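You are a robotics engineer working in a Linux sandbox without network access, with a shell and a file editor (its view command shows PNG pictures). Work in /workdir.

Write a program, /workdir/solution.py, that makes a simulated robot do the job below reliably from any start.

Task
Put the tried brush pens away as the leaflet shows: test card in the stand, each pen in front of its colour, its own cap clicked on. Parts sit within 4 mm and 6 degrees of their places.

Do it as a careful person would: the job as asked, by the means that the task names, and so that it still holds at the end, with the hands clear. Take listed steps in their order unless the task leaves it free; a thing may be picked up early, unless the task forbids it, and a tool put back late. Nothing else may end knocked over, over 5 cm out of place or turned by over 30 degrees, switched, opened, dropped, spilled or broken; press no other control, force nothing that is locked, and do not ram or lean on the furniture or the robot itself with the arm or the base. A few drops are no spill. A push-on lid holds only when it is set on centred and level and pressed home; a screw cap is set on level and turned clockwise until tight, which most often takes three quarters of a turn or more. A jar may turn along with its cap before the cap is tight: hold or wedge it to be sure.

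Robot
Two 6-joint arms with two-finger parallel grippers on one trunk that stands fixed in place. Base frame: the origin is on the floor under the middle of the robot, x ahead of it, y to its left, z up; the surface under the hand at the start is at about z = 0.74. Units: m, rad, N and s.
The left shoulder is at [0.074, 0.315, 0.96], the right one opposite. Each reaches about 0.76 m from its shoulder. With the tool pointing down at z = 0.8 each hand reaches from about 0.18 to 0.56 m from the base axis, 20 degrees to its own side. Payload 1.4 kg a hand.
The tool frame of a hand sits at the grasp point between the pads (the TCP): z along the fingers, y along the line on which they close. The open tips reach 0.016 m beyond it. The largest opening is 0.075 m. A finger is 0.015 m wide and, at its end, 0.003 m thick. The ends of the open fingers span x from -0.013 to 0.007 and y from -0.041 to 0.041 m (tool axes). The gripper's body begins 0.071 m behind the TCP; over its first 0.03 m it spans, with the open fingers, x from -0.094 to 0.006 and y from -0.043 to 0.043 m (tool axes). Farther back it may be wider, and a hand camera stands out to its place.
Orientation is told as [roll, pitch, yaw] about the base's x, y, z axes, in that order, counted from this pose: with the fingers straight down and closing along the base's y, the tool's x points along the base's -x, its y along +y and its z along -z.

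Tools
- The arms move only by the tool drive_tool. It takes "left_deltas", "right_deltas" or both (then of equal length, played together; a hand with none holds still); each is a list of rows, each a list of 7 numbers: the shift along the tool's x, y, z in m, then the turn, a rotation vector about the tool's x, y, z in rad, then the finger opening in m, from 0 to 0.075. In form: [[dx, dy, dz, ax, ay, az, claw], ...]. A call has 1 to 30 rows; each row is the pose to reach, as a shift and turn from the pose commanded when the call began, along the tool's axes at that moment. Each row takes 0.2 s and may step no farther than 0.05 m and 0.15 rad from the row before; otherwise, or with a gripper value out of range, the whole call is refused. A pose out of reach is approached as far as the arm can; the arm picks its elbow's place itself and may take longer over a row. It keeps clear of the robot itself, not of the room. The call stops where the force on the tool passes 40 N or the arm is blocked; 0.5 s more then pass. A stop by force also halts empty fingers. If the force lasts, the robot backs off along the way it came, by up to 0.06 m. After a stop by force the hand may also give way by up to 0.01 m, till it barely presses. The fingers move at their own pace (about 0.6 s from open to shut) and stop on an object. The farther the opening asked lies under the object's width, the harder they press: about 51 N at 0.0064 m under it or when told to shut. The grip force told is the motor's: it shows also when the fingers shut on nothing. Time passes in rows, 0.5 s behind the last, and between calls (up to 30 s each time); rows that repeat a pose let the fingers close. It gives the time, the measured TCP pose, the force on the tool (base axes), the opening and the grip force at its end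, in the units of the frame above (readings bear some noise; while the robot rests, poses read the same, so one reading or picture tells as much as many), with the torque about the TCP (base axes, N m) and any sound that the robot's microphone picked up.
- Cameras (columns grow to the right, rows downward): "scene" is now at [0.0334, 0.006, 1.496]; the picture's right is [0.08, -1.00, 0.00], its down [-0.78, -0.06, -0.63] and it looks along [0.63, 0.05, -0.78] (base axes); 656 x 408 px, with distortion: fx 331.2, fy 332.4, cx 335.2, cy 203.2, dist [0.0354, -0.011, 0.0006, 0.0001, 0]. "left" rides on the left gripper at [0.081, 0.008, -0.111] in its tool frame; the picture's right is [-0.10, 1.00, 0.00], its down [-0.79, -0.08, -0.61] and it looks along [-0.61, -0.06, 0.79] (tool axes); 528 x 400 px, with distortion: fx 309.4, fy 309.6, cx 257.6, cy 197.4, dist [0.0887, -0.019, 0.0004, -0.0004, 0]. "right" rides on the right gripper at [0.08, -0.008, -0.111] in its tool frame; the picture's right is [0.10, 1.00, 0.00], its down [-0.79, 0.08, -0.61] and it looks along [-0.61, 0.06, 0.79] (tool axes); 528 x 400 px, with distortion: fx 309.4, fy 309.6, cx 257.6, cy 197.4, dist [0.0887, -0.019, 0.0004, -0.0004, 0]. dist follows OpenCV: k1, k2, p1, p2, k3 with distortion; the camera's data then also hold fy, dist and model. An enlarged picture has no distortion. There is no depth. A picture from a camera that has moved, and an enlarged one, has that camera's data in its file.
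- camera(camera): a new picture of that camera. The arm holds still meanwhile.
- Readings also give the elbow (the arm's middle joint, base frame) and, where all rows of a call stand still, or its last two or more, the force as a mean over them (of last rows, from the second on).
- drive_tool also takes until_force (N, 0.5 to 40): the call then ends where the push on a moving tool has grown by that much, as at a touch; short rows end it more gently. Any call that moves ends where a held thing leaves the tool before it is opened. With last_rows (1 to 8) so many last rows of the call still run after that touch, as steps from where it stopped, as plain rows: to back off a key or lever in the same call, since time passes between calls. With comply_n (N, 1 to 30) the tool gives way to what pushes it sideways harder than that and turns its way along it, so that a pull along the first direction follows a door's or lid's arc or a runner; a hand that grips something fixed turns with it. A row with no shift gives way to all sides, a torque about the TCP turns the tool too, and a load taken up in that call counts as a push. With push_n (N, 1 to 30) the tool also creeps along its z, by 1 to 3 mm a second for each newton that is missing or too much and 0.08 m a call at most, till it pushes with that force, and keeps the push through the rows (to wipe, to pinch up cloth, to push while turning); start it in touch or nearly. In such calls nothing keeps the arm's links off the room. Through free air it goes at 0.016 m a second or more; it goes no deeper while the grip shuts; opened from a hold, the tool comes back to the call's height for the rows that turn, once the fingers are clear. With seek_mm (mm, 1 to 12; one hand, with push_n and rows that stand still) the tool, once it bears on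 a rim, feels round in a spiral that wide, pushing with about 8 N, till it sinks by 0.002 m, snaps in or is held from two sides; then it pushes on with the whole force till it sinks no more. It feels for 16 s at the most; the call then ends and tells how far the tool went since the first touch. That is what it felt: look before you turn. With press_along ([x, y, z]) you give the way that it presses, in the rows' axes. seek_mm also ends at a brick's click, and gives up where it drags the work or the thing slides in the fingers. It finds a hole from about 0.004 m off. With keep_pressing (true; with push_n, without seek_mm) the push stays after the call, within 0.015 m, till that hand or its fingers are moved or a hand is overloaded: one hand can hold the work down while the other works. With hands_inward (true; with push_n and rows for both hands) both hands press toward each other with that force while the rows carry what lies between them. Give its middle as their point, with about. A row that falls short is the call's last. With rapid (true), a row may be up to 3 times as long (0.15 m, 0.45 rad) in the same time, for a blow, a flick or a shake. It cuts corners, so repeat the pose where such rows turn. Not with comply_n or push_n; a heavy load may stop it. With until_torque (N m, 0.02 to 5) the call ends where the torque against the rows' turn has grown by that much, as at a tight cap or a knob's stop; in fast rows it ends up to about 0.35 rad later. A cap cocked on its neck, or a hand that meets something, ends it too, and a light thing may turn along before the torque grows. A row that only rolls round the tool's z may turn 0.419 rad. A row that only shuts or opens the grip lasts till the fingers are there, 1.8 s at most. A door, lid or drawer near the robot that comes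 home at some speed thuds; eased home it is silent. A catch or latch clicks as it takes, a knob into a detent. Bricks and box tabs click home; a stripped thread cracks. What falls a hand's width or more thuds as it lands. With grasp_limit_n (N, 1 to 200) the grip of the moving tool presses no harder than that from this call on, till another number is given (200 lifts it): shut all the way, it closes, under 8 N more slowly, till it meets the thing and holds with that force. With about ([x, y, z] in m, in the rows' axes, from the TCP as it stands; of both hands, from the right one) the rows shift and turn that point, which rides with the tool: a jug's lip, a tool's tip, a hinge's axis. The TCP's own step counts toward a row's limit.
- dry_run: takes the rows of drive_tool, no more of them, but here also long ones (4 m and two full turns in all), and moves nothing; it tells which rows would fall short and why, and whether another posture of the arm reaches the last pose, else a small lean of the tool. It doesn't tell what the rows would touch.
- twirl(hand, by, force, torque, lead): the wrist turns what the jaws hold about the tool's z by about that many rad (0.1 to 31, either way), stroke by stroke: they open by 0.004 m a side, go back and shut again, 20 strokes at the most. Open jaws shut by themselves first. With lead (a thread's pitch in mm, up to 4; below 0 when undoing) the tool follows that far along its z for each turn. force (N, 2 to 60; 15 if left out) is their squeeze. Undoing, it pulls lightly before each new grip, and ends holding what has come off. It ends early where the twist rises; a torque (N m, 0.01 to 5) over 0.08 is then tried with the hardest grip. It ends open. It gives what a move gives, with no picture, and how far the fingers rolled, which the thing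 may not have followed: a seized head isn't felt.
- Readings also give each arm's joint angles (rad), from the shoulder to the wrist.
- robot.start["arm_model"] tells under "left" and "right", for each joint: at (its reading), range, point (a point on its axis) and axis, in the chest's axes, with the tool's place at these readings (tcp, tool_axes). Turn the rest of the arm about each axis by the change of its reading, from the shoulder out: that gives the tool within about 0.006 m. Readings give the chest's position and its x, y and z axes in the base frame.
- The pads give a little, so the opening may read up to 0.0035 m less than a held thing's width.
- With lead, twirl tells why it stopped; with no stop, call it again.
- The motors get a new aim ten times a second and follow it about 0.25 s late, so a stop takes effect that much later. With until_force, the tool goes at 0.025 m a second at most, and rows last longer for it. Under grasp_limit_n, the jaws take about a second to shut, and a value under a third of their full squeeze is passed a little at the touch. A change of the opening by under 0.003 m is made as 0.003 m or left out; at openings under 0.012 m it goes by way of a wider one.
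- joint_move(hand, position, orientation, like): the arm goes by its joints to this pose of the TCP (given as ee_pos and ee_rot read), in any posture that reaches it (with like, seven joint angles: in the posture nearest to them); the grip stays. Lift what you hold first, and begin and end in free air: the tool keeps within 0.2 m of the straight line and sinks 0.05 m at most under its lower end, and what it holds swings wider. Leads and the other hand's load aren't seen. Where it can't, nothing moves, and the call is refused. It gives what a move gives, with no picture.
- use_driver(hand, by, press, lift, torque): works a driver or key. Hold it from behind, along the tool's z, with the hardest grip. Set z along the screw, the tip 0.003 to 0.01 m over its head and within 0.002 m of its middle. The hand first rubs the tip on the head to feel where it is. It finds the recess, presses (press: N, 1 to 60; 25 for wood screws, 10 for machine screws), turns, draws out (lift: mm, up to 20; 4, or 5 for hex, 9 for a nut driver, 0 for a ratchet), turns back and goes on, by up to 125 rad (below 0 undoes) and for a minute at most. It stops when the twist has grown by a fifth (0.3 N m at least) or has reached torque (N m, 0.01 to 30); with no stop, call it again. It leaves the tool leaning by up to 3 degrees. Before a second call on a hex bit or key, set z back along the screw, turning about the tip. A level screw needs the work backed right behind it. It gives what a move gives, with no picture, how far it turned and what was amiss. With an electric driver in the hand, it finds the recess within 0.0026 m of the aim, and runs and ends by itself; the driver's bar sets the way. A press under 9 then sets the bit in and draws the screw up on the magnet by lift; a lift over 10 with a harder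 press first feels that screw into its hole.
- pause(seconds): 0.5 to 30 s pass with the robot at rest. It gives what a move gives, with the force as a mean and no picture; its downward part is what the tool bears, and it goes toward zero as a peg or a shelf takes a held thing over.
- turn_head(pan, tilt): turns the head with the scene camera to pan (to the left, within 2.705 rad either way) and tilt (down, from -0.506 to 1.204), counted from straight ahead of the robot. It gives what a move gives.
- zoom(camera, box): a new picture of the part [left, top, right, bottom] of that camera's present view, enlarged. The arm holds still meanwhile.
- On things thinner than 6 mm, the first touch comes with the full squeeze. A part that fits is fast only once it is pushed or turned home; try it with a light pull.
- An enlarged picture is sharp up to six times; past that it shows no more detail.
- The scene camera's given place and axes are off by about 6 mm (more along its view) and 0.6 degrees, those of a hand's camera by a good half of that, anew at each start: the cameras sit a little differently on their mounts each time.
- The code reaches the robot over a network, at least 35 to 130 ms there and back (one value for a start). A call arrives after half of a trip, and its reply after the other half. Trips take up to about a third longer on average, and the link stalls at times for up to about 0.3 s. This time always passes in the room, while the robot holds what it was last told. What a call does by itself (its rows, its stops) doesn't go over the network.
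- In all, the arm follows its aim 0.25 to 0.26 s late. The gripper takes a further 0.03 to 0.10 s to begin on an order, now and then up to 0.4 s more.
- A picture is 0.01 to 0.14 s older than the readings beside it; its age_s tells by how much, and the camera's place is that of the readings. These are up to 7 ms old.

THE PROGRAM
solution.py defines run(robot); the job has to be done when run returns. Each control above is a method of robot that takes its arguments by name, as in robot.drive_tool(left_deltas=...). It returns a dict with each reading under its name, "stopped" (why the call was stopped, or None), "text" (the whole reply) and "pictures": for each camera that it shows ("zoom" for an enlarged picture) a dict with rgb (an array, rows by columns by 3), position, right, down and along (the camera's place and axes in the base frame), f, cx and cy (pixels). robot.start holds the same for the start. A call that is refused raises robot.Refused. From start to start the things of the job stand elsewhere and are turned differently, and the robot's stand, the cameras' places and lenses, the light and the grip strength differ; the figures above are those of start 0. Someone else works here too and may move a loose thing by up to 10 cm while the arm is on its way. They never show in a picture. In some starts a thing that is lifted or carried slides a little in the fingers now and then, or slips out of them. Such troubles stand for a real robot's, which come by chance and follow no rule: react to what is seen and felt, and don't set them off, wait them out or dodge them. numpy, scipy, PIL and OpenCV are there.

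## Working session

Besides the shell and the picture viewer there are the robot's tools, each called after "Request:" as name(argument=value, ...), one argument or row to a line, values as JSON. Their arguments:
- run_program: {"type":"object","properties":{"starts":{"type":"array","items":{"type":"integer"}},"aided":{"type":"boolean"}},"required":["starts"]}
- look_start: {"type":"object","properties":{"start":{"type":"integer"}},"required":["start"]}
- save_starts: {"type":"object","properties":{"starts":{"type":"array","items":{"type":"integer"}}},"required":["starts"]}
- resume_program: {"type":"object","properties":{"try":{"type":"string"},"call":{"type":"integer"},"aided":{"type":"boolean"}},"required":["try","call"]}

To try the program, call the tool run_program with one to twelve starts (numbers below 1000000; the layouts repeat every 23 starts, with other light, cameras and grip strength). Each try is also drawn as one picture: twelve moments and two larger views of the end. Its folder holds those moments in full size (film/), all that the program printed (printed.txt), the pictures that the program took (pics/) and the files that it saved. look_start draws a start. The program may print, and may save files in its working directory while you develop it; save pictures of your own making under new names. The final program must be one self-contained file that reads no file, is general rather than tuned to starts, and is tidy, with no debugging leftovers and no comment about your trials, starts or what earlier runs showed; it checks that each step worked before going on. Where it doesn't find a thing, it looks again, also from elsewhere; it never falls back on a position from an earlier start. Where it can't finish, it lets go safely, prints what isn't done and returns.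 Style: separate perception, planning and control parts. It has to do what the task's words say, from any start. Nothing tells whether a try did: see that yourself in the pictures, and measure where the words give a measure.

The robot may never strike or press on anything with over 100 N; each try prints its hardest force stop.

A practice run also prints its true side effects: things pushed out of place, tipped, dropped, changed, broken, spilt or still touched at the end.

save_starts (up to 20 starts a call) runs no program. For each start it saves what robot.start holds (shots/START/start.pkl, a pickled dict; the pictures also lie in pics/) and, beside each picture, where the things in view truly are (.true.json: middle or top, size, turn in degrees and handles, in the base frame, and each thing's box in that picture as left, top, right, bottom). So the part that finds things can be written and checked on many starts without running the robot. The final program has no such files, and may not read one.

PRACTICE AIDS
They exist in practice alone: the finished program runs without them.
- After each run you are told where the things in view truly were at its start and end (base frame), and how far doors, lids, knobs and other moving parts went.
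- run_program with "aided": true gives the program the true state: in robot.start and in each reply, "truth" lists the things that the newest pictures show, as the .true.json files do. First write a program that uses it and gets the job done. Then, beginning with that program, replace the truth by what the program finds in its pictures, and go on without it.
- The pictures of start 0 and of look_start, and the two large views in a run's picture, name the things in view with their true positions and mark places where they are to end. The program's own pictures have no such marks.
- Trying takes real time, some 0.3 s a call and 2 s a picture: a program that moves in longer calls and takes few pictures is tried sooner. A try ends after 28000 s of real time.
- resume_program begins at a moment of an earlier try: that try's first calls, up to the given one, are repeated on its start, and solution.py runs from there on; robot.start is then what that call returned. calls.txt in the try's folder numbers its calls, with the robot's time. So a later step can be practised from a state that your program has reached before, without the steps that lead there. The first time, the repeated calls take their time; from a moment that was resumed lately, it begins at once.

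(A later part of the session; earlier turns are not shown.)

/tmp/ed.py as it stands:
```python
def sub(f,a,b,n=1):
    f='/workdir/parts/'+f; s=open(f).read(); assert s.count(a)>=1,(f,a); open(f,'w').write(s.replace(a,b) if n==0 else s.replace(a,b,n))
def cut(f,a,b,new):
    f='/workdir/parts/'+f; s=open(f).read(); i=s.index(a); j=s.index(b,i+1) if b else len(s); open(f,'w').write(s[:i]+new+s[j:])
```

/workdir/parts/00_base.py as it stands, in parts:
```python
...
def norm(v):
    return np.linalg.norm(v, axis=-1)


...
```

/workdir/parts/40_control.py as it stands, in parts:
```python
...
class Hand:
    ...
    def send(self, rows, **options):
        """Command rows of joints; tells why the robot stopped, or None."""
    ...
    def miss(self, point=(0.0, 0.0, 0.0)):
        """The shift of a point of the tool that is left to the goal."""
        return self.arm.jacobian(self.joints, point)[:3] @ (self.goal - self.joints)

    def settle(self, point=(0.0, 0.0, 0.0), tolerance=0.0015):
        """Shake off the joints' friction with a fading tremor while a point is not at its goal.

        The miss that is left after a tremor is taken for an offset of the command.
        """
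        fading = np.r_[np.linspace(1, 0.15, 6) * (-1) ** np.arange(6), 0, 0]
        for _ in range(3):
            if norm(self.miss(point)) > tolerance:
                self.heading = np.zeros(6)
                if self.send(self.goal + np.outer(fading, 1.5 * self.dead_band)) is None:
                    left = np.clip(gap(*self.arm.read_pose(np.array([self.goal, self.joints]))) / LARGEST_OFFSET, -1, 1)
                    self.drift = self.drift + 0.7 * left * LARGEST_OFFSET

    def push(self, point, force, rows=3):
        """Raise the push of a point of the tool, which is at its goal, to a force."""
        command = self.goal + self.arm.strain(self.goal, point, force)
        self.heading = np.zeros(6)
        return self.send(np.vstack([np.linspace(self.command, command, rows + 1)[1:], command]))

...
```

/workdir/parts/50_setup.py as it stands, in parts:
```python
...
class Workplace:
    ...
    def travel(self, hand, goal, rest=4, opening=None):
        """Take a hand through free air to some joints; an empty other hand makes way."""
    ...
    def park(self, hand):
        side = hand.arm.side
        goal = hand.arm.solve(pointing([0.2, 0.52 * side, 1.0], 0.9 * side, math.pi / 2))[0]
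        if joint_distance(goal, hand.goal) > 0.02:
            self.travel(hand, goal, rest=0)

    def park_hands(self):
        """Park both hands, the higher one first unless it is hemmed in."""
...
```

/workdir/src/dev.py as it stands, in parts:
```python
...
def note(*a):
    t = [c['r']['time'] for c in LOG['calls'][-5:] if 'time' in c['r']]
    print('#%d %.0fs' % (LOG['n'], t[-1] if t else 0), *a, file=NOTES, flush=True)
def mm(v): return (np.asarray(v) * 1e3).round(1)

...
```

```bash
cd /workdir && cat parts/00_base.py
```

```text
"""Put the brush pens away: card into the stand, pens into their holes, caps on.

The file has five parts: geometry, perception, planning, control and the job.
The world frame is the base frame as the head camera sees it, levelled on the stand.
"""
import collections
import contextlib
import functools
import itertools
import math

import cv2
import numpy as np
from scipy.optimize import least_squares
from scipy.sparse.csgraph import dijkstra
from scipy.spatial import ConvexHull
from scipy.spatial.transform import Rotation

# =============================================================================
# Geometry: the parts, rigid motions and the arms
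# =============================================================================

HANDS = ("left", "right")
UP = np.array([0.0, 0.0, 1.0])
TABLE_Z = 0.74
STAND_Z = 0.78

# The stand's frame lies on its top, in the middle of the row of holes.
HOLES = np.array([[0.0, 0.042 * (2.5 - i), 0.0] for i in range(6)])
HOLE_RADIUS, HOLE_DEPTH = 0.0073, 0.029
SLOT_X, SLOT_WIDTH, SLOT_DEPTH = 0.0457, 0.004, 0.029
STAND_FRONT, STAND_BACK, STAND_LENGTH = -0.0251, 0.0606, 0.276

CARD_LENGTH, CARD_HEIGHT, CARD_THICKNESS = 0.250, 0.124, 0.003


class Setback(Exception):
    """A step did not work out; it may be tried again."""


TROUBLES = (Setback, ValueError, ArithmeticError)


def unit(v):
    v = np.asarray(v, float)
    return v / np.maximum(np.linalg.norm(v, axis=-1, keepdims=True), 1e-12)


def norm(v):
    return np.linalg.norm(v, axis=-1)


def dot(a, b):
    return (np.asarray(a) * np.asarray(b)).sum(-1)


def across(v, axis):
    """The part of v that is square to a unit axis."""
    return v - dot(v, axis)[..., None] * axis


def rotation(v):
    v = np.array(v, float)
    return Rotation.from_rotvec(v.reshape(-1, 3)).as_matrix().reshape(v.shape + (3,))


def turn_of(matrix):
    return Rotation.from_matrix(matrix.reshape(-1, 3, 3)).as_rotvec().reshape(matrix.shape[:-1])


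def about(axis, angle):
    """Rotations about the x (0), y (1) or z (2) axis."""
    angle = np.asarray(angle, float)
    i, j = (axis + 1) % 3, (axis + 2) % 3
    matrix = np.zeros(angle.shape + (3, 3))
    matrix[..., axis, axis] = 1.0
    matrix[..., i, i] = matrix[..., j, j] = np.cos(angle)
    matrix[..., j, i] = np.sin(angle)
    matrix[..., i, j] = -np.sin(angle)
    return matrix


def turn_between(a, b):
    """The least rotation that takes the direction a to b."""
    axis = np.cross(a, b)
    return rotation(unit(axis) * math.atan2(norm(axis), dot(a, b)))


def pose(matrix=np.eye(3), position=(0.0, 0.0, 0.0)):
    matrix, position = np.asarray(matrix), np.asarray(position)
    result = np.zeros(np.broadcast_shapes(matrix.shape[:-2], position.shape[:-1]) + (4, 4))
    result[..., :3, :3], result[..., :3, 3], result[..., 3, 3] = matrix, position, 1.0
    return result


def axes(x, y, z):
    return np.stack(np.broadcast_arrays(x, y, z), axis=-1)


def upright_on(z, position):
    """A pose with the given z axis."""
    z = unit(z)
    x = unit(across(np.eye(3)[np.argmin(abs(z))], z))
    return pose(axes(x, np.cross(z, x), z), position)


def inverse(frame):
    back = np.swapaxes(frame[..., :3, :3], -1, -2)
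    return pose(back, -(back @ frame[..., :3, 3:])[..., 0])


def place(frame, points):
    """Points (n by 3) of a frame, or of many frames, in the frame's parent."""
    points = np.asarray(points, float)
    if points.ndim == 1:
        return frame[..., :3, :3] @ points + frame[..., :3, 3]
    return points @ np.swapaxes(frame[..., :3, :3], -1, -2) + frame[..., None, :3, 3]


def shifted(frame, offset):
    return pose(frame[..., :3, :3], frame[..., :3, 3] + offset)


def backed(tools, distance):
    return shifted(tools, -distance * tools[..., :3, 2])


def nudge(x):
    """The pose made of a shift x[:3] and a rotation vector x[3:]."""
    return pose(rotation(x[..., 3:]), x[..., :3])


def gap(a, b):
    """Shift and turn from pose a to pose b, in their parent's axes."""
    turn = turn_of(b[..., :3, :3] @ np.swapaxes(a[..., :3, :3], -1, -2))
    return np.concatenate([b[..., :3, 3] - a[..., :3, 3], turn], axis=-1)


def between(a, b, share):
    step = gap(a, b) * np.asarray(share)[..., None]
    return pose(rotation(step[..., 3:]) @ a[:3, :3], a[:3, 3] + step[..., :3])


def squared_up(frame):
    u, _, vt = np.linalg.svd(frame[:3, :3])
    return pose(u @ vt, frame[:3, 3])


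TOOL_DOWN = np.diag([-1.0, 1.0, -1.0])
TOOL_AHEAD = np.array([[0.0, 0.0, 1.0], [0.0, 1.0, 0.0], [-1.0, 0.0, 0.0]])


def pointing(position, yaw, pitch, roll=0.0):
    """A tool pose from its heading, its dip below the level and its roll."""
    return pose(about(2, yaw) @ about(1, pitch) @ about(0, roll) @ TOOL_AHEAD, position)


def reported_pose(reply, hand):
    matrix = Rotation.from_euler("xyz", reply[hand + "_ee_rot"]).as_matrix()
    return pose(matrix @ TOOL_DOWN, reply[hand + "_ee_pos"])


def picture_pose(picture):
    return squared_up(pose(axes(picture["right"], picture["down"], picture["along"]),
                           picture["position"]))


class Arm:
    """Kinematics of an arm, as read and as it truly stands.

    Joints: yaw, shoulder, elbow, wrist pitch, wrist yaw, roll. The errors are those of
    the base (6), the joints' zeros (6), their sag per N m (6) and the camera's mount (6).
    """

    JOINT_AXES = (2, 1, 1, 1, 2, 0)
    LINKS = np.array([[0, 0, 0], [0.02, 0, 0], [0, 0, 0.264], [0.245, 0, 0.06],
                      [0.074, 0, 0], [0, 0, 0]])
    FLANGE = np.array([0.1663, 0.0, -0.044])
    STRAIGHT_ELBOW = math.atan2(0.06, 0.245)
    LOW = np.array([-2.2, -1.536, STRAIGHT_ELBOW + 0.09, -1.536, -1.536, -2.059])
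    HIGH = np.array([2.2, 2.059, 3.054, 1.536, 1.536, 2.059])
    MASSES = np.array([1.47, 0.98, 0.47, 0.4, 0.7])
    USUAL_ERRORS = np.r_[np.zeros(12), 0, 0.001, 0.0003, 0.0085, 0.0095, 0.009, np.zeros(6)]
    STIFFNESS = np.array([350.0, 350.0, 350.0, 13.0, 14.0, 15.0])
    PLAY = np.array([0.0, 0.0, 0.0, 0.0025, 0.0025, 0.0025])
    ERROR_SPREAD = np.r_[[0.014] * 3, [0.015] * 3, 0.02, 0.02, 0.02, 0.05, 0.05, 0.05,
                         1e-6, 0.0004, 0.0006, 0.002, 0.003, 0.002, [0.002] * 3, [0.005] * 3]

    def __init__(self, hand):
        self.hand = hand
        self.side = 1.0 if hand == "left" else -1.0
        self.origin = np.array([0.06, 0.3 * self.side, 0.96])
        self.errors = self.USUAL_ERRORS.copy()
        side = self.side
        self.given_mount = squared_up(pose(
            [[-0.0976 * side, -0.7869, -0.6094], [0.9952, -0.0773 * side, -0.0597 * side],
             [0.0, -0.6123, 0.7906]], [0.0805, 0.0077 * side, -0.1104]))

    # ---- as read

    def chain(self, q):
        """Each link's rotation and joint point from the arm's origin, and the tool's pose."""
        q = np.asarray(q, float) - [0, 0, math.pi / 2, 0, 0, 0]
        matrix, point = np.eye(3), np.zeros(q.shape[:-1] + (3,))
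        matrices, points = [], []
        for i, axis in enumerate(self.JOINT_AXES):
            point = point + matrix @ self.LINKS[i]
            matrix = matrix @ about(axis, q[..., i])
            matrices.append(matrix)
            points.append(point)
        tool = pose(matrix @ TOOL_AHEAD, point + matrix @ self.FLANGE)
        return np.stack(matrices, -3), np.stack(points, -2), tool

    def joint_axes(self, matrices):
        return np.stack([matrices[..., i, :, a] for i, a in enumerate(self.JOINT_AXES)], -2)

    def read_pose(self, q):
        return shifted(self.chain(q)[2], self.origin)

    def jacobian(self, q, point=(0.0, 0.0, 0.0)):
        """How a point of the tool shifts and turns with each joint (6 by 6)."""
        matrices, points, tool = self.chain(q)
        directions = self.joint_axes(matrices)
        return np.hstack([np.cross(directions, place(tool, point) - points), directions]).T

    def joints_in(self, reply):
        """The joint angles of a reply, sharpened with its finer tool pose."""
        j, side = reply[self.hand + "_joint angles"], self.side
        q = np.array([-side * j[0], j[1], j[3], j[4], side * (j[5] - math.pi / 2), -side * j[6]])
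        weights = np.array([3.0, 3.0, 3.0, 1.0, 1.0, 1.0])
        miss = weights * gap(self.read_pose(q), reported_pose(reply, self.hand))
        matrix = weights[:, None] * self.jacobian(q)
        return q + np.linalg.solve(matrix.T @ matrix + np.eye(6), matrix.T @ miss)

    def joint_list(self, q):
        """Joint angles in the robot's own order and signs."""
        side = self.side
        return [float(v) for v in (-side * q[0], q[1], 0.0, q[2], q[3],
                                   math.pi / 2 + side * q[4], -side * q[5])]

    def inverse_kinematics(self, tool):
        """Joints for tool poses given from the arm's origin, and the reach left over."""
        x, z = tool[..., :3, 0], tool[..., :3, 2]
        wrist = tool[..., :3, 3] - self.FLANGE[0] * z + self.FLANGE[2] * x
        yaw = np.arctan2(wrist[..., 1], wrist[..., 0])
        c, s = np.cos(yaw), np.sin(yaw)
        wrist_yaw = np.arcsin(np.clip(z[..., 1] * c - z[..., 0] * s, -1, 1))
        dip = np.arctan2(-z[..., 2], z[..., 0] * c + z[..., 1] * s)
        back = np.stack([np.sin(dip) * c, np.sin(dip) * s, np.cos(dip)], -1)
        roll = np.arctan2(dot(x, np.cross(back, z)), -dot(x, back))
        out = norm(wrist[..., :2]) - self.LINKS[1, 0] - self.LINKS[4, 0] * np.cos(dip)
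        rise = wrist[..., 2] + self.LINKS[4, 0] * np.sin(dip)
        upper, fore, span = norm(self.LINKS[2]), norm(self.LINKS[3]), np.hypot(out, rise)
        bend = np.arccos(np.clip((span ** 2 - upper ** 2 - fore ** 2) / (2 * upper * fore), -1, 1))
        shoulder = np.arctan2(out, rise) - np.arctan2(fore * np.sin(bend), upper + fore * np.cos(bend))
        elbow = bend + self.STRAIGHT_ELBOW
        pitch = (dip - shoulder - elbow + 1.5 * math.pi) % (2 * math.pi) - math.pi
        return np.stack([yaw, shoulder, elbow, pitch, wrist_yaw, roll], -1), upper + fore - span

    # ---- as it truly stands

    def weight_torques(self, q):
        matrices, points, tool = self.chain(q)
        middles = np.concatenate([(points[..., 1:4, :] + points[..., 2:5, :]) / 2, points[..., 4:5, :],
                                  place(tool, [[-0.035, 0.0, -0.09]])], -2)
        weights = 9.81 * np.cumsum(self.MASSES[::-1])[::-1]
        moments = 9.81 * np.flip(np.cumsum(np.flip(middles * self.MASSES[:, None], -2), -2), -2)
        levers = moments - weights[:, None] * points[..., 1:, :]
        torques = dot(np.cross(levers, -UP), self.joint_axes(matrices)[..., 1:, :])
        return np.concatenate([np.zeros(torques.shape[:-1] + (1,)), torques], -1)

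    def slip(self, q):
        """How far each joint truly stands beyond its reading."""
        torques = self.weight_torques(q)
        return self.errors[6:12] + self.errors[12:18] * torques + self.PLAY * np.tanh(torques / 0.1)

    @property
    def base(self):
        return shifted(nudge(self.errors[:6]), self.origin)

    @property
    def mount(self):
        return self.given_mount @ nudge(self.errors[18:])

    def tool(self, q):
        return self.base @ self.chain(q + self.slip(q))[2]

    def camera(self, q):
        return self.tool(q) @ self.mount

    def strain(self, q, point, force):
        """How far beyond q the joints must be told to go for a point of the tool to push."""
        return (force @ self.jacobian(q, point)[:3]) * (1 / self.STIFFNESS + self.USUAL_ERRORS[12:18])

    def solve(self, tool):
        """The readings at which the tool truly has a pose, and how much room is left.

        The room is the least distance to a joint's end in rad; it is negative out of reach.
        """
        true, spare = self.inverse_kinematics(inverse(self.base) @ tool)
        q = true - self.slip(true)
        room = np.minimum(np.minimum(q, true) - self.LOW, self.HIGH - np.maximum(q, true)).min(-1)
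        return q, np.where(spare > 0, room, np.minimum(room, 10 * spare))
```

```bash
cd /workdir && cat parts/35_plans.py
```

```text
# ---- grips, and the cheapest way from where a part is to where it belongs
#
# A grip is the pose of a part in the tool frame. Each kind of part has a handling, which
# knows its grips and how to take it, pass it on and mount it.

PAD = np.array([-0.002, 0.0, FINGER_REACH - 0.011])
WRIST = np.array([Arm.FLANGE[2], 0.0, -Arm.FLANGE[0]])
WIDE_OPEN = 0.075
STANDOFF, LIFT = 0.055, 0.045
HAND_OVER_COST, PUT_DOWN_COST = 1.0, 1.5

Pick = collections.namedtuple("Pick", "cost hand grip entry tool exit opening")


def pinched_at(grips):
    """The point of a part that lies between the pads."""
    return place(inverse(grips), PAD)


def shortfall(margin, least, enough):
    """0 for a margin that is enough, rising to 1 at the least, and infinite under that."""
    return np.where(margin < least, np.inf, np.clip((enough - margin) / (enough - least), 0, 1) ** 2)


def work_cost(arm, tools, openings, obstacles, rise, back=0.6 * STANDOFF, squeeze=0.0):
    """How ill each tool pose suits for working, with a way up and a way back from it.

    The openings are those of the open and the shut fingers, which may overlap the obstacles
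    by the squeeze.
    """
    flat = tools.reshape(-1, 4, 4)
    q, room = arm.solve(flat)
    cost = shortfall(room, 0.03, 0.2)
    body = gripper_body(openings[0])

    def room_at(poses):
        return 0.5 * shortfall(arm.solve(poses)[1], 0.0, 0.1)

    def finger_cost(i):
        way = [(openings[0], backed(flat[i], away)) for away in (0.0, 0.012, 0.028)]
        way += [(np.mean(openings), flat[i]), (openings[1], flat[i]), (openings[1], shifted(flat[i], 0.015 * UP))]
        gaps = np.min([fingers(opening).clearance(poses, obstacles, 0.004) for opening, poses in way], axis=0)
        return shortfall(gaps, -squeeze, 0.004) + 1000 * np.maximum(-gaps, 0)

    for test in (lambda i: room_at(backed(flat[i], back)) + room_at(shifted(flat[i], rise * UP)),
                 lambda i: shortfall(body.clearance(flat[i], obstacles, 0.014), 0.003, 0.014),
                 lambda i: shortfall(link_clearance(arm, q[i], obstacles), 0.005, 0.02),
                 finger_cost,
                 lambda i: shortfall(body.clearance(backed(flat[i], STANDOFF), obstacles, 0.01), 0.002, 0.01)):
        live = np.flatnonzero(np.isfinite(cost))
        if len(live):
            cost[live] += test(live)
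    return cost.reshape(tools.shape[:-2])


def meeting_room(arm, tools, back=STANDOFF):
    """The room that an arm's joints have at tool poses and a way back from them."""
    return np.minimum(arm.solve(tools)[1], arm.solve(backed(tools, back))[1])


class Handling:
    """The grips that a kind of part allows; the spins are the turns that leave it the same."""

    def __init__(self, kind, grips, spins):
        self.kind, self.spins = kind, spins
        self.grips = grips[kind.shape.clearance(grips, gripper_body(0.03)) > 0.006]
        self.loose, self.wide = kind.width + 0.010, kind.width + 0.020

    def tools(self, frame, grips):
        """The tool pose for each grip and spin, with the part at a frame."""
        return frame @ self.spins @ inverse(grips)[..., None, :, :]

    def partner_costs(self, grip, others):
        """For each of the other grips and each spin, how ill it goes with a grip."""
        takers = self.tools(grip, others)
        cost = shortfall(-takers[..., 2, 2], -0.6, -0.2)
        for shape, least, enough in ((fingers(self.wide), 0.002, 0.008), (gripper(self.wide), 0.002, 0.012)):
            live = np.isfinite(cost)
            if live.any():
                cost[live] += 0.5 * shortfall(shape.clearance(takers[live], shape, enough), least, enough)
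        return cost

    def passes(self):
        """The cost of a hand-over from each grip to each other."""
        costs = np.full((len(self.grips),) * 2, np.inf)
        pads = pinched_at(self.grips)
        for i, grip in enumerate(self.grips):
            later = np.flatnonzero((np.arange(len(pads)) > i) & (norm(pads - pads[i]) > 0.018))
            costs[i, later] = HAND_OVER_COST + self.partner_costs(grip, self.grips[later]).min(1, initial=np.inf)
        return np.minimum(costs, costs.T)


class CylinderHandling(Handling):
    """Pens and caps are held across their axis; `entry` is how far they go down into place."""

    def __init__(self, kind, stations, entry):
        angles = np.radians(np.arange(-165, 181, 15))
        grips = pose(about(1, angles), PAD)[:, None] @ pose(position=-np.outer(stations, UP))
        super().__init__(kind, grips.reshape(-1, 4, 4), pose(about(2, angles)))
        self.entry = entry

    def squared(self, grip):
        """A grip as it is once the pads have squared the part."""
        pinched = pinched_at(grip) * UP
        turn = turn_between(grip[:3, 2], unit(grip[:3, 2] * [1, 0, 1]))
        return pose(turn @ grip[:3, :3], place(grip, pinched) * [1, 0, 1]) @ pose(position=-pinched)

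    def nearest_tool(self, frame, grip, tool):
        """Of the tool poses that hold the part at a frame with a grip, the one most like a pose."""
        options = frame @ pose(about(2, np.linspace(-math.pi, math.pi, 1440))) @ inverse(grip)
        return options[np.argmax((options[:, :3, :3] * tool[:3, :3]).sum((1, 2)))]

    def meeting_tools(self, giver, grip, middle, random, count=6000):
        """Poses for the giver's tool in a hand-over."""
        tools = pointing(np.zeros(3), giver.side * random.uniform(-2.2, 0.4, count),
                         random.uniform(-0.4, 1.7, count), random.uniform(-2.0, 2.0, count))
        return shifted(tools, middle + random.uniform(-1, 1, (count, 3)) * [0.05, 0.08, 0.05])

    def meeting_costs(self, giver, taker, grips, middle):
        """How hard it is for the arms to meet, for some grips of one and all grips of the other."""
        return np.zeros((len(grips), len(self.grips)))

    def mounts(self, arm, goal, grips, obstacles):
        """For each grip, tool poses with the part in its place and their costs."""
        tools = self.tools(goal, grips)
        cost = work_cost(arm, tools, (self.loose, self.kind.width), obstacles, self.entry + 0.012)
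        if self.kind is CAP:
            lever = norm(place(arm.base, arm.chain(arm.solve(tools)[0])[1][..., 3, :])[..., :2] - goal[:2, 3])
            cost += 0.4 * shortfall(pinched_at(grips)[..., 2:], 0.0, 0.03) + 1.5 * shortfall(-lever, -0.19, -0.11)
        return tools, cost

    def stays(self, arm, frame, grips, obstacles, opening=None, back=0.0, squeeze=0.0):
        """For each grip, tool poses on the part as it rests at a frame and their costs."""
        tools = backed(self.tools(frame, grips), back)
        cost = shortfall(-abs(tools[..., 2, 1]), -0.45, 0.0)
        level = np.isfinite(cost)
        cost[level] += work_cost(arm, tools[level], (opening or self.wide, self.kind.width), obstacles, LIFT,
                                 squeeze=squeeze)
        return tools, cost

    def ways_to_take(self, frame):
        """Ways of taking the part from a frame, plainest first: each an extra cost and a function
        of arm, grips and obstacles that gives costs, the opening, and the tool's poses as it comes
        in, as it shuts and before it lifts."""
        def way(spare, back, arm, grips, obstacles):
            tools, cost = self.stays(arm, levelled(frame), grips, obstacles, self.kind.width + spare, back, 0.003)
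            return cost, self.kind.width + spare, tools, tools, tools

        return [(extra, functools.partial(way, spare, back))
                for spare, back, extra in ((0.018, 0.0, 0.0), (0.018, 0.003, 0.2), (0.011, 0.0, 0.3),
                                           (0.018, 0.005, 0.4), (0.011, 0.005, 0.7), (0.007, 0.005, 1.2))]


def card_in_slot(side, lean, depth, tilt=0.0, inset=0.0, aside=0.0):
    """The card's pose in the stand's frame, told by its lower corner on one side.

    It leans toward the robot, and is tilted so that its other corner is the higher.
    """
    corner = np.array([0.0, side * CARD_LENGTH / 2, 0.0])
    return (pose(about(1, -lean), [SLOT_X + aside, 0, 0])
            @ pose(about(0, -side * tilt), corner - [0, side * inset, depth]) @ pose(position=-corner))


def depth_at(lean):
    """How deep the card can go into the slot when it leans."""
    return min(SLOT_DEPTH - 0.002, 0.0012 / max(abs(lean), 1e-3))


class CardHandling(Handling):
    """The card is held by its faces, near an edge."""

    LEANS = np.radians([0, 3, 6, 9, 12, 15, 18, 21, 24])
    TILT, INSET = math.radians(4), 0.008
    # Depth and offset at the turning points of the corner's search across the slot.
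    SWEEPS = ((0.0005, 0.0035), (0.002, -0.0045), (0.004, 0.004), (0.005, -0.003), (0.007, 0.0))

    def __init__(self):
        spots = [(0.0, 0.112, range(-30, 31, 15)), (0.0, 0.012, range(150, 211, 30))]
        for side in (-1, 1):
            spots += [(side * y, z, -side * np.array(angles)) for y, z, angles in (
                (0.115, 0.115, [*range(-15, 61, 15), *range(65, 96, 5)]), (0.113, 0.085, range(45, 121, 15)),
                (0.113, 0.05, range(60, 121, 30)), (0.113, 0.012, range(105, 166, 30)),
                (0.092, 0.115, range(70, 91, 5)), (0.07, 0.112, range(-30, 46, 15)))]
        tools = []
        for y, z, angles in spots:
            for angle, flip in itertools.product(np.radians(list(angles)), (-1, 1)):
                along, closing = np.array([0, math.sin(angle), -math.cos(angle)]), np.array([flip, 0, 0])
                tools.append(pose(axes(np.cross(closing, along), closing, along), [0, y, z]) @ pose(position=-PAD))
        super().__init__(CARD, inverse(np.array(tools)), np.eye(4)[None])

    def squared(self, grip):
        pinched = pinched_at(grip) * [0, 1, 1]
        turn = turn_between(grip[:3, 0], np.array([0, np.sign(grip[1, 0]), 0]))
        return pose(turn @ grip[:3, :3], place(grip, pinched) * [1, 0, 1]) @ pose(position=-pinched)

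    def nearest_tool(self, frame, grip, tool):
        return frame @ inverse(grip)

    @staticmethod
    def meeting_frames(count=10000):
        """Poses of the card between the arms in which the head sees its face."""
        random = np.random.default_rng(0)
        facing = pose(about(1, 0.7) @ rotation(random.uniform(-1, 1, (count, 3)) * [0, 0.9, 0.9])
                      @ about(0, random.uniform(-math.pi, math.pi, count)),
                      random.uniform([0.42, -0.12, 0.98], [0.58, 0.12, 1.12], (count, 3)))
        return facing @ pose(position=-CARD.middle)

    def meeting_tools(self, giver, grip, middle, random):
        return self.meeting_frames() @ inverse(grip)

    def meeting_costs(self, giver, taker, grips, middle):
        frames = self.meeting_frames()

        def inward(arm, grip):
            """How far the wrist is toward the other arm's side; 1 where it is out of reach."""
            tools = frames @ inverse(grip)
            q, spare = arm.inverse_kinematics(inverse(arm.base) @ tools)
            wrists = place(tools, WRIST)
            easy = ((spare > 0.025) & (np.minimum(q - Arm.LOW, Arm.HIGH - q).min(1) > 0.2)
                    & (wrists[:, [0, 2]] > [0.29, 0.88]).all(1))
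            return np.where(easy, -arm.side * wrists[:, 1], 1.0)

        takers = np.array([inward(taker, grip) for grip in self.grips])
        return shortfall(np.array([(inward(giver, grip) + takers < -0.12).sum(1) for grip in grips]), 5, 40)

    def mounts(self, arm, goal, grips, obstacles):
        stand = goal @ inverse(card_in_slot(1, 0.0, SLOT_DEPTH))
        frames = np.array([card_in_slot(1, lean, depth_at(lean)) for lean in self.LEANS])
        tools = stand @ frames @ inverse(grips)[..., None, :, :]
        cost = work_cost(arm, tools, (self.loose, CARD.width), obstacles, 0.03, 0.0) + (self.LEANS / 0.18) ** 2
        spot = pinched_at(grips)[..., None, :]
        for side in (-1, 1):
            frames = np.array([card_in_slot(side, lean, -0.012, self.TILT, self.INSET) for lean in self.LEANS])
            room = arm.solve(stand @ frames @ inverse(grips)[..., None, :, :])[1]
            cost += np.where(side * spot[..., 1] >= 0, shortfall(room, 0.03, 0.2), 0.0)
        return tools, cost + 0.6 * shortfall(abs(spot[..., 1]), 0.0, 0.11)

    def follow_through(self, arm, upright, grip, lean):
        """The tool pose at which the nearer of the open fingers has raised a leaning card upright."""
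        aligned = upright @ inverse(grip)
        near = -np.sign(dot(aligned[:3, 1], upright[:3, 0]))
        touch = place(aligned, [PAD[0], near * CARD.width / 2, FINGER_REACH])
        yaws, leans = (v.ravel() for v in np.meshgrid(np.radians(np.arange(-30, 31, 2)), np.linspace(0, lean, 3)))
        turns = upright[:3, :3] @ about(2, yaws) @ about(1, -leans) @ upright[:3, :3].T
        tools = pose(turns @ aligned[:3, :3], touch) @ pose(position=[-PAD[0], -near * self.wide / 2, -FINGER_REACH])
        room = arm.solve(tools)[1]
        return tools[np.argmin(abs(yaws) + 0.5 * leans + 5 * np.maximum(0.12 - room, 0))]

    def ways_to_take(self, frame):
        """Where the card is too far, the shutting fingers swing its near end round, rest and all.

        After a wide swing they haul the rest a little nearer, which lets them turn it part way back.
        """
        def way(swing, arm, grips, obstacles):
            excess = np.clip(abs(swing) - 0.4, 0.0, 0.12)
            hauled = shifted(frame, -0.28 * excess * frame[:3, 0]) @ pose(about(2, swing - np.sign(swing) * excess))
            tools, exits = self.tools(frame @ pose(about(2, swing)), grips), self.tools(hauled, grips)
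            opening = WIDE_OPEN if swing else 0.035
            cost = np.maximum(work_cost(arm, tools, (opening, CARD.width), obstacles, 0.0, 0.0),
                              work_cost(arm, exits, (CARD.width, CARD.width), obstacles, 0.03, 0.0))
            spots = place(frame, pinched_at(grips))[:, None]
            aside = np.clip(dot(spots - tools[..., :3, 3], tools[..., :3, 1]), -0.022, 0.022)
            yaws = np.sign(swing) * np.linspace(0.0, 0.4, 6 if swing else 1)
            entries = (pose(about(2, yaws) @ tools[..., :3, :3], spots)
                       @ pose(position=-PAD - aside[..., None] * [0, 1, 0] - 0.004 * min(abs(swing) / 0.4, 1) * UP))
            cost = cost + abs(yaws) + 0.5 * work_cost(arm, entries, (opening, opening), obstacles, 0.0)
            cost += np.where(swing and abs(pinched_at(grips)[:, 1:2]) < 0.1, np.inf, 0.0)
            return cost, opening, *np.broadcast_arrays(entries, tools, exits)

        swings = np.outer([6, 11, 15, 19, 22, 25, 27, 29, 31, 33], [-1, 1]).ravel() if in_rest(frame) else []
        return [((swing / 0.27) ** 2 + 0.2 * (swing != 0), functools.partial(way, swing))
                for swing in np.radians([0, *swings])]


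HANDLINGS = {PEN: CylinderHandling(PEN, (0.012, 0.03, 0.045, 0.064, 0.082), HOLE_DEPTH),
             CAP: CylinderHandling(CAP, (0.004, 0.01, 0.016, 0.0225, 0.029, 0.035, 0.041), PEN.length - PEN.body),
             CARD: CardHandling()}


def levelled(frame):
    """A lying cylinder's frame, spun so that its y axis is level."""
    z = frame[:3, 2]
    if abs(z[2]) > 0.9:
        return frame
    x = unit(across(UP, z))
    return pose(axes(x, np.cross(z, x), z), frame[:3, 3])


def free_place(kind, stand, things):
    """A point on the table between the arms with room for a part."""
    places = np.array([[max(stand[0, 3] - ahead, 0.3), y, TABLE_Z] for ahead in (0.26, 0.2, 0.14)
                       for y in np.arange(-0.18, 0.19, 0.045)])
    room = things.distance(places + 0.003 * UP) - np.ptp(kind.corners, axis=0).max() / 2
    return places[np.argmin(20 * np.maximum(0.06 - room, 0) + 3 * norm(places[:, :2] - [0.33, 0.0]))]


def free_spots(kind, point):
    """Poses in which a pen or cap may be put down at a point, to be taken anew."""
    if kind is CARD:
        return []
    spots = [levelled(upright_on(axis, point + kind.radius * UP - axis * kind.length / 2))
             for axis in about(2, np.arange(8) * math.pi / 4)[:, 0]]
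    return spots + [pose(position=point)] * (kind is CAP)


def way_down(arm, kind, grip, point, obstacles, random, count=3000):
    """A tool pose that holds a part on the table at a point, as flat as the grip allows."""
    tools = pointing(np.zeros(3), *random.uniform([-2.5, 0.0, -2.0], [2.5, 1.8, 2.0], (count, 3)).T)
    corners = place(tools @ grip, kind.corners)
    middles, lowest = corners.mean(1), corners[..., 2].min(1)
    tools = shifted(tools, point - np.c_[middles[:, :2], lowest])
    cost = 100 * (middles[:, 2] - lowest) + work_cost(arm, tools, (HANDLINGS[kind].wide, kind.width), obstacles, LIFT)
    if not np.isfinite(cost.min()):
        raise Setback("nowhere to put it down")
    return tools[cost.argmin()]


class Plan:
    """What it costs to bring a part to its goal from each grip of each hand.

    The hands meet about the middle; the spots are poses in which the part may be put down,
    to be taken anew.
    """

    def __init__(self, arms, kind, goal, obstacles, middle, spots):
        self.arms, self.goal, self.obstacles, self.middle, self.spots = arms, goal, obstacles, middle, spots
        self.handling = handling = HANDLINGS[kind]
        grips = handling.grips
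        self.values = {name: handling.mounts(arms[name], goal, grips, obstacles)[1].min(1) for name in HANDS}
        stays = {name: np.reshape([handling.stays(arms[name], spot, grips, obstacles)[1].min(1) for spot in spots],
                                  (len(spots), len(grips))) for name in HANDS}
        passes = handling.passes + handling.meeting_costs(arms["left"], arms["right"], grips, middle)
        passes = {"left": passes, "right": passes.T}
        for _ in range(4):
            self.spot_values = PUT_DOWN_COST + np.min(
                [(stays[name] + self.values[name]).min(1) for name in HANDS], axis=0)
            self.values = {name: np.min([self.values[name], (passes[name] + self.values[other]).min(1),
                                         (stays[name].T + self.spot_values).min(1, initial=np.inf)], axis=0)
                           for name, other in (HANDS, HANDS[::-1])}

    def best_pick(self, frame, joints, failed):
        """How to take the part from a frame, unlike the tool poses that have failed; or None."""
        best = Pick(np.inf, *[None] * 6)
        for (extra, way), name in itertools.product(self.handling.ways_to_take(frame), HANDS):
            useful = np.flatnonzero(self.values[name] + extra < best.cost)
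            if len(useful):
                arm, grips = self.arms[name], self.handling.grips[useful]
                cost, opening, entries, tools, exits = way(arm, grips, self.obstacles)
                cost += (extra + self.values[name][useful, None]
                         + 0.5 * joint_distance(arm.solve(tools)[0], joints[name]))
                for tool in failed:
                    cost += 3 * shortfall(travel_between(tool, tools), 0.0, 0.05)
                i = np.unravel_index(cost.argmin(), cost.shape)
                if cost[i] < best.cost:
                    best = Pick(cost[i], name, grips[i[0]], entries[i], tools[i], exits[i], opening)
        return best if best.hand else None

    def next_steps(self, name, grip):
        """What a hand with a grip may do next, cheapest first: cost, step and its pose.

        The pose is the tool's for "mount" and "put down", and the other hand's grip
        for "hand over".
        """
        handling, arm, other = self.handling, self.arms[name], HANDS[name == "left"]
        tools, cost = handling.mounts(arm, self.goal, grip, self.obstacles)
        steps = [(cost.min(), "mount", tools[cost.argmin()])]
        for spot, value in zip(self.spots, self.spot_values):
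            tools, cost = handling.stays(arm, spot, grip, self.obstacles)
            steps.append((cost.min() + value, "put down", tools[cost.argmin()]))
        costs = (HAND_OVER_COST + self.values[other]
                 + handling.meeting_costs(arm, self.arms[other], grip[None], self.middle)[0])
        useful = np.flatnonzero(costs < steps[0][0])
        costs = costs[useful] + handling.partner_costs(grip, handling.grips[useful]).min(1, initial=np.inf)
        steps += [(cost, "hand over", handling.grips[i]) for i, cost in zip(useful, costs)]
        return sorted((step for step in steps if np.isfinite(step[0])), key=lambda step: step[0])


def find_meeting(giver, taker, handling, grip, new_grip, middle, obstacles, random):
    """Joints for both arms at which a part may pass from a grip to a new one; or None."""
    fits = handling.partner_costs(grip, new_grip[None])[0]
    spins = np.flatnonzero(fits < fits.min() + 0.3)
    if not len(spins):
        return None
    first = handling.meeting_tools(giver, grip, middle, random)
    spins = random.choice(spins, len(first))
    second = first @ handling.tools(grip, new_grip)[spins]
    cost = (fits[spins] + norm((first + second)[:, :3, 3] / 2 - middle)
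            + shortfall(meeting_room(giver, first), 0.1, 0.45) + shortfall(meeting_room(taker, second), 0.1, 0.45))
    shape, best = gripper(handling.wide), (np.inf, None)
    for i in np.argsort(cost)[:min(60, np.isfinite(cost).sum())]:
        joints = giver.solve(first[i])[0], taker.solve(second[i])[0]
        total = cost[i] + shortfall(handling.kind.shape.clearance(first[i] @ grip, obstacles), 0.015, 0.03)
        for arm, q, partner, partner_q in ((giver, joints[0], taker, joints[1]), (taker, joints[1], giver, joints[0])):
            way = arm.solve(backed(arm.tool(q), np.array([[0.0], [0.015], [0.03], [STANDOFF]])))[0]
            opposite = arm_shape(partner, partner_q, handling.wide)
            total += (shortfall(clearance(arm, way, shape, obstacles).min(), 0.015, 0.03)
                      + shortfall(link_clearance(arm, way, opposite).min(), 0.02, 0.06)
                      + shortfall(shape.clearance(arm.tool(way[1:]), opposite).min(), 0.002, 0.008))
        if total < best[0]:
            best = (total, joints)
    return best[1]
```

```bash
cd /workdir && cat > /tmp/e.py <<'EOF'
from ed import *
cut('40_control.py', '''        fading = np.r_[np.linspace(1, 0.15, 6)''', '''    def push(self''', '''        fading = np.r_[np.linspace(1, 0.15, 6) * (-1) ** np.arange(6), 0, 0]
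        for _ in range(3):
            if norm(self.miss(point)) > tolerance:
                self.heading = np.zeros(6)
                stopped = self.send(self.goal + np.outer(fading, 1.5 * self.dead_band))
                if not stopped and norm(self.miss(point)) > tolerance:
                    self.command = self.command + 0.7 * np.clip(self.joints - self.goal, -0.015, 0.015)
                note('  tremor', mm(self.miss(point)), mm(self.joints - self.goal))  #D

''')
sub('50_setup.py', '''            self.travel(hand, goal, rest=0)
''', '''            self.travel(hand, goal, rest=0)
            hand.command_known = False
''')
EOF
cat ed.py | head -30; PYTHONPATH=. python3 /tmp/e.py; sed -n '/def settle/,/def push/p' parts/40_control.py; grep -n "orange pen" runs/021_start250/notes.txt | cut -c1-150 | head -20
```

```text
def sub(f,a,b,n=1):
    f='/workdir/parts/'+f; s=open(f).read(); assert s.count(a)>=1,(f,a); open(f,'w').write(s.replace(a,b) if n==0 else s.replace(a,b,n))
def cut(f,a,b,new):
    f='/workdir/parts/'+f; s=open(f).read(); i=s.index(a); j=s.index(b,i+1) if b else len(s); open(f,'w').write(s[:i]+new+s[j:])
    def settle(self, point=(0.0, 0.0, 0.0), tolerance=0.0015):
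        """Shake off the joints' friction with a fading tremor while a point is not at its goal.

        The miss that is left after a tremor is taken for an offset of the command.
        """
        fading = np.r_[np.linspace(1, 0.15, 6) * (-1) ** np.arange(6), 0, 0]
        for _ in range(3):
            if norm(self.miss(point)) > tolerance:
                self.heading = np.zeros(6)
                stopped = self.send(self.goal + np.outer(fading, 1.5 * self.dead_band))
                if not stopped and norm(self.miss(point)) > tolerance:
                    self.command = self.command + 0.7 * np.clip(self.joints - self.goal, -0.015, 0.015)
                note('  tremor', mm(self.miss(point)), mm(self.joints - self.goal))  #D

    def push(self, point, force, rows=3):
8:#61 136s seek orange pen 1.66 err[3 1 2] tilt 90.3/90
175:#502 961s pick orange pen left 1.41 phi-60 s45 0.032 dip 61
200:#582 1090s DONE orange pen True ([0.634, 0.058, 0.845], 1)
202:#586 1103s NOT SEATED orange pen
203:#602 1114s seek orange pen 0.59 err[ 75   5 -90] tilt 89.9/1
207:#622 1137s seek orange pen 0.59 err[ 75   5 -90] tilt 89.9/1
270:#849 1519s seek orange pen 0.00 err[ 62 151 -91] tilt 90.0/0
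297:#972 0s SETBACK no way to take the orange pen 
298:#972 0s DONE orange pen False ([0.633, 0.059, 0.845], 0)
301:#977 0s SETBACK no way to take the orange pen 
302:#977 0s DONE orange pen False ([0.633, 0.059, 0.845], 0)
305:#982 0s SETBACK no way to take the orange pen 
306:#982 0s DONE orange pen False ([0.633, 0.059, 0.845], 0)
309:#987 0s SETBACK no way to take the orange pen 
310:#987 0s DONE orange pen False ([0.633, 0.059, 0.845], 0)
```

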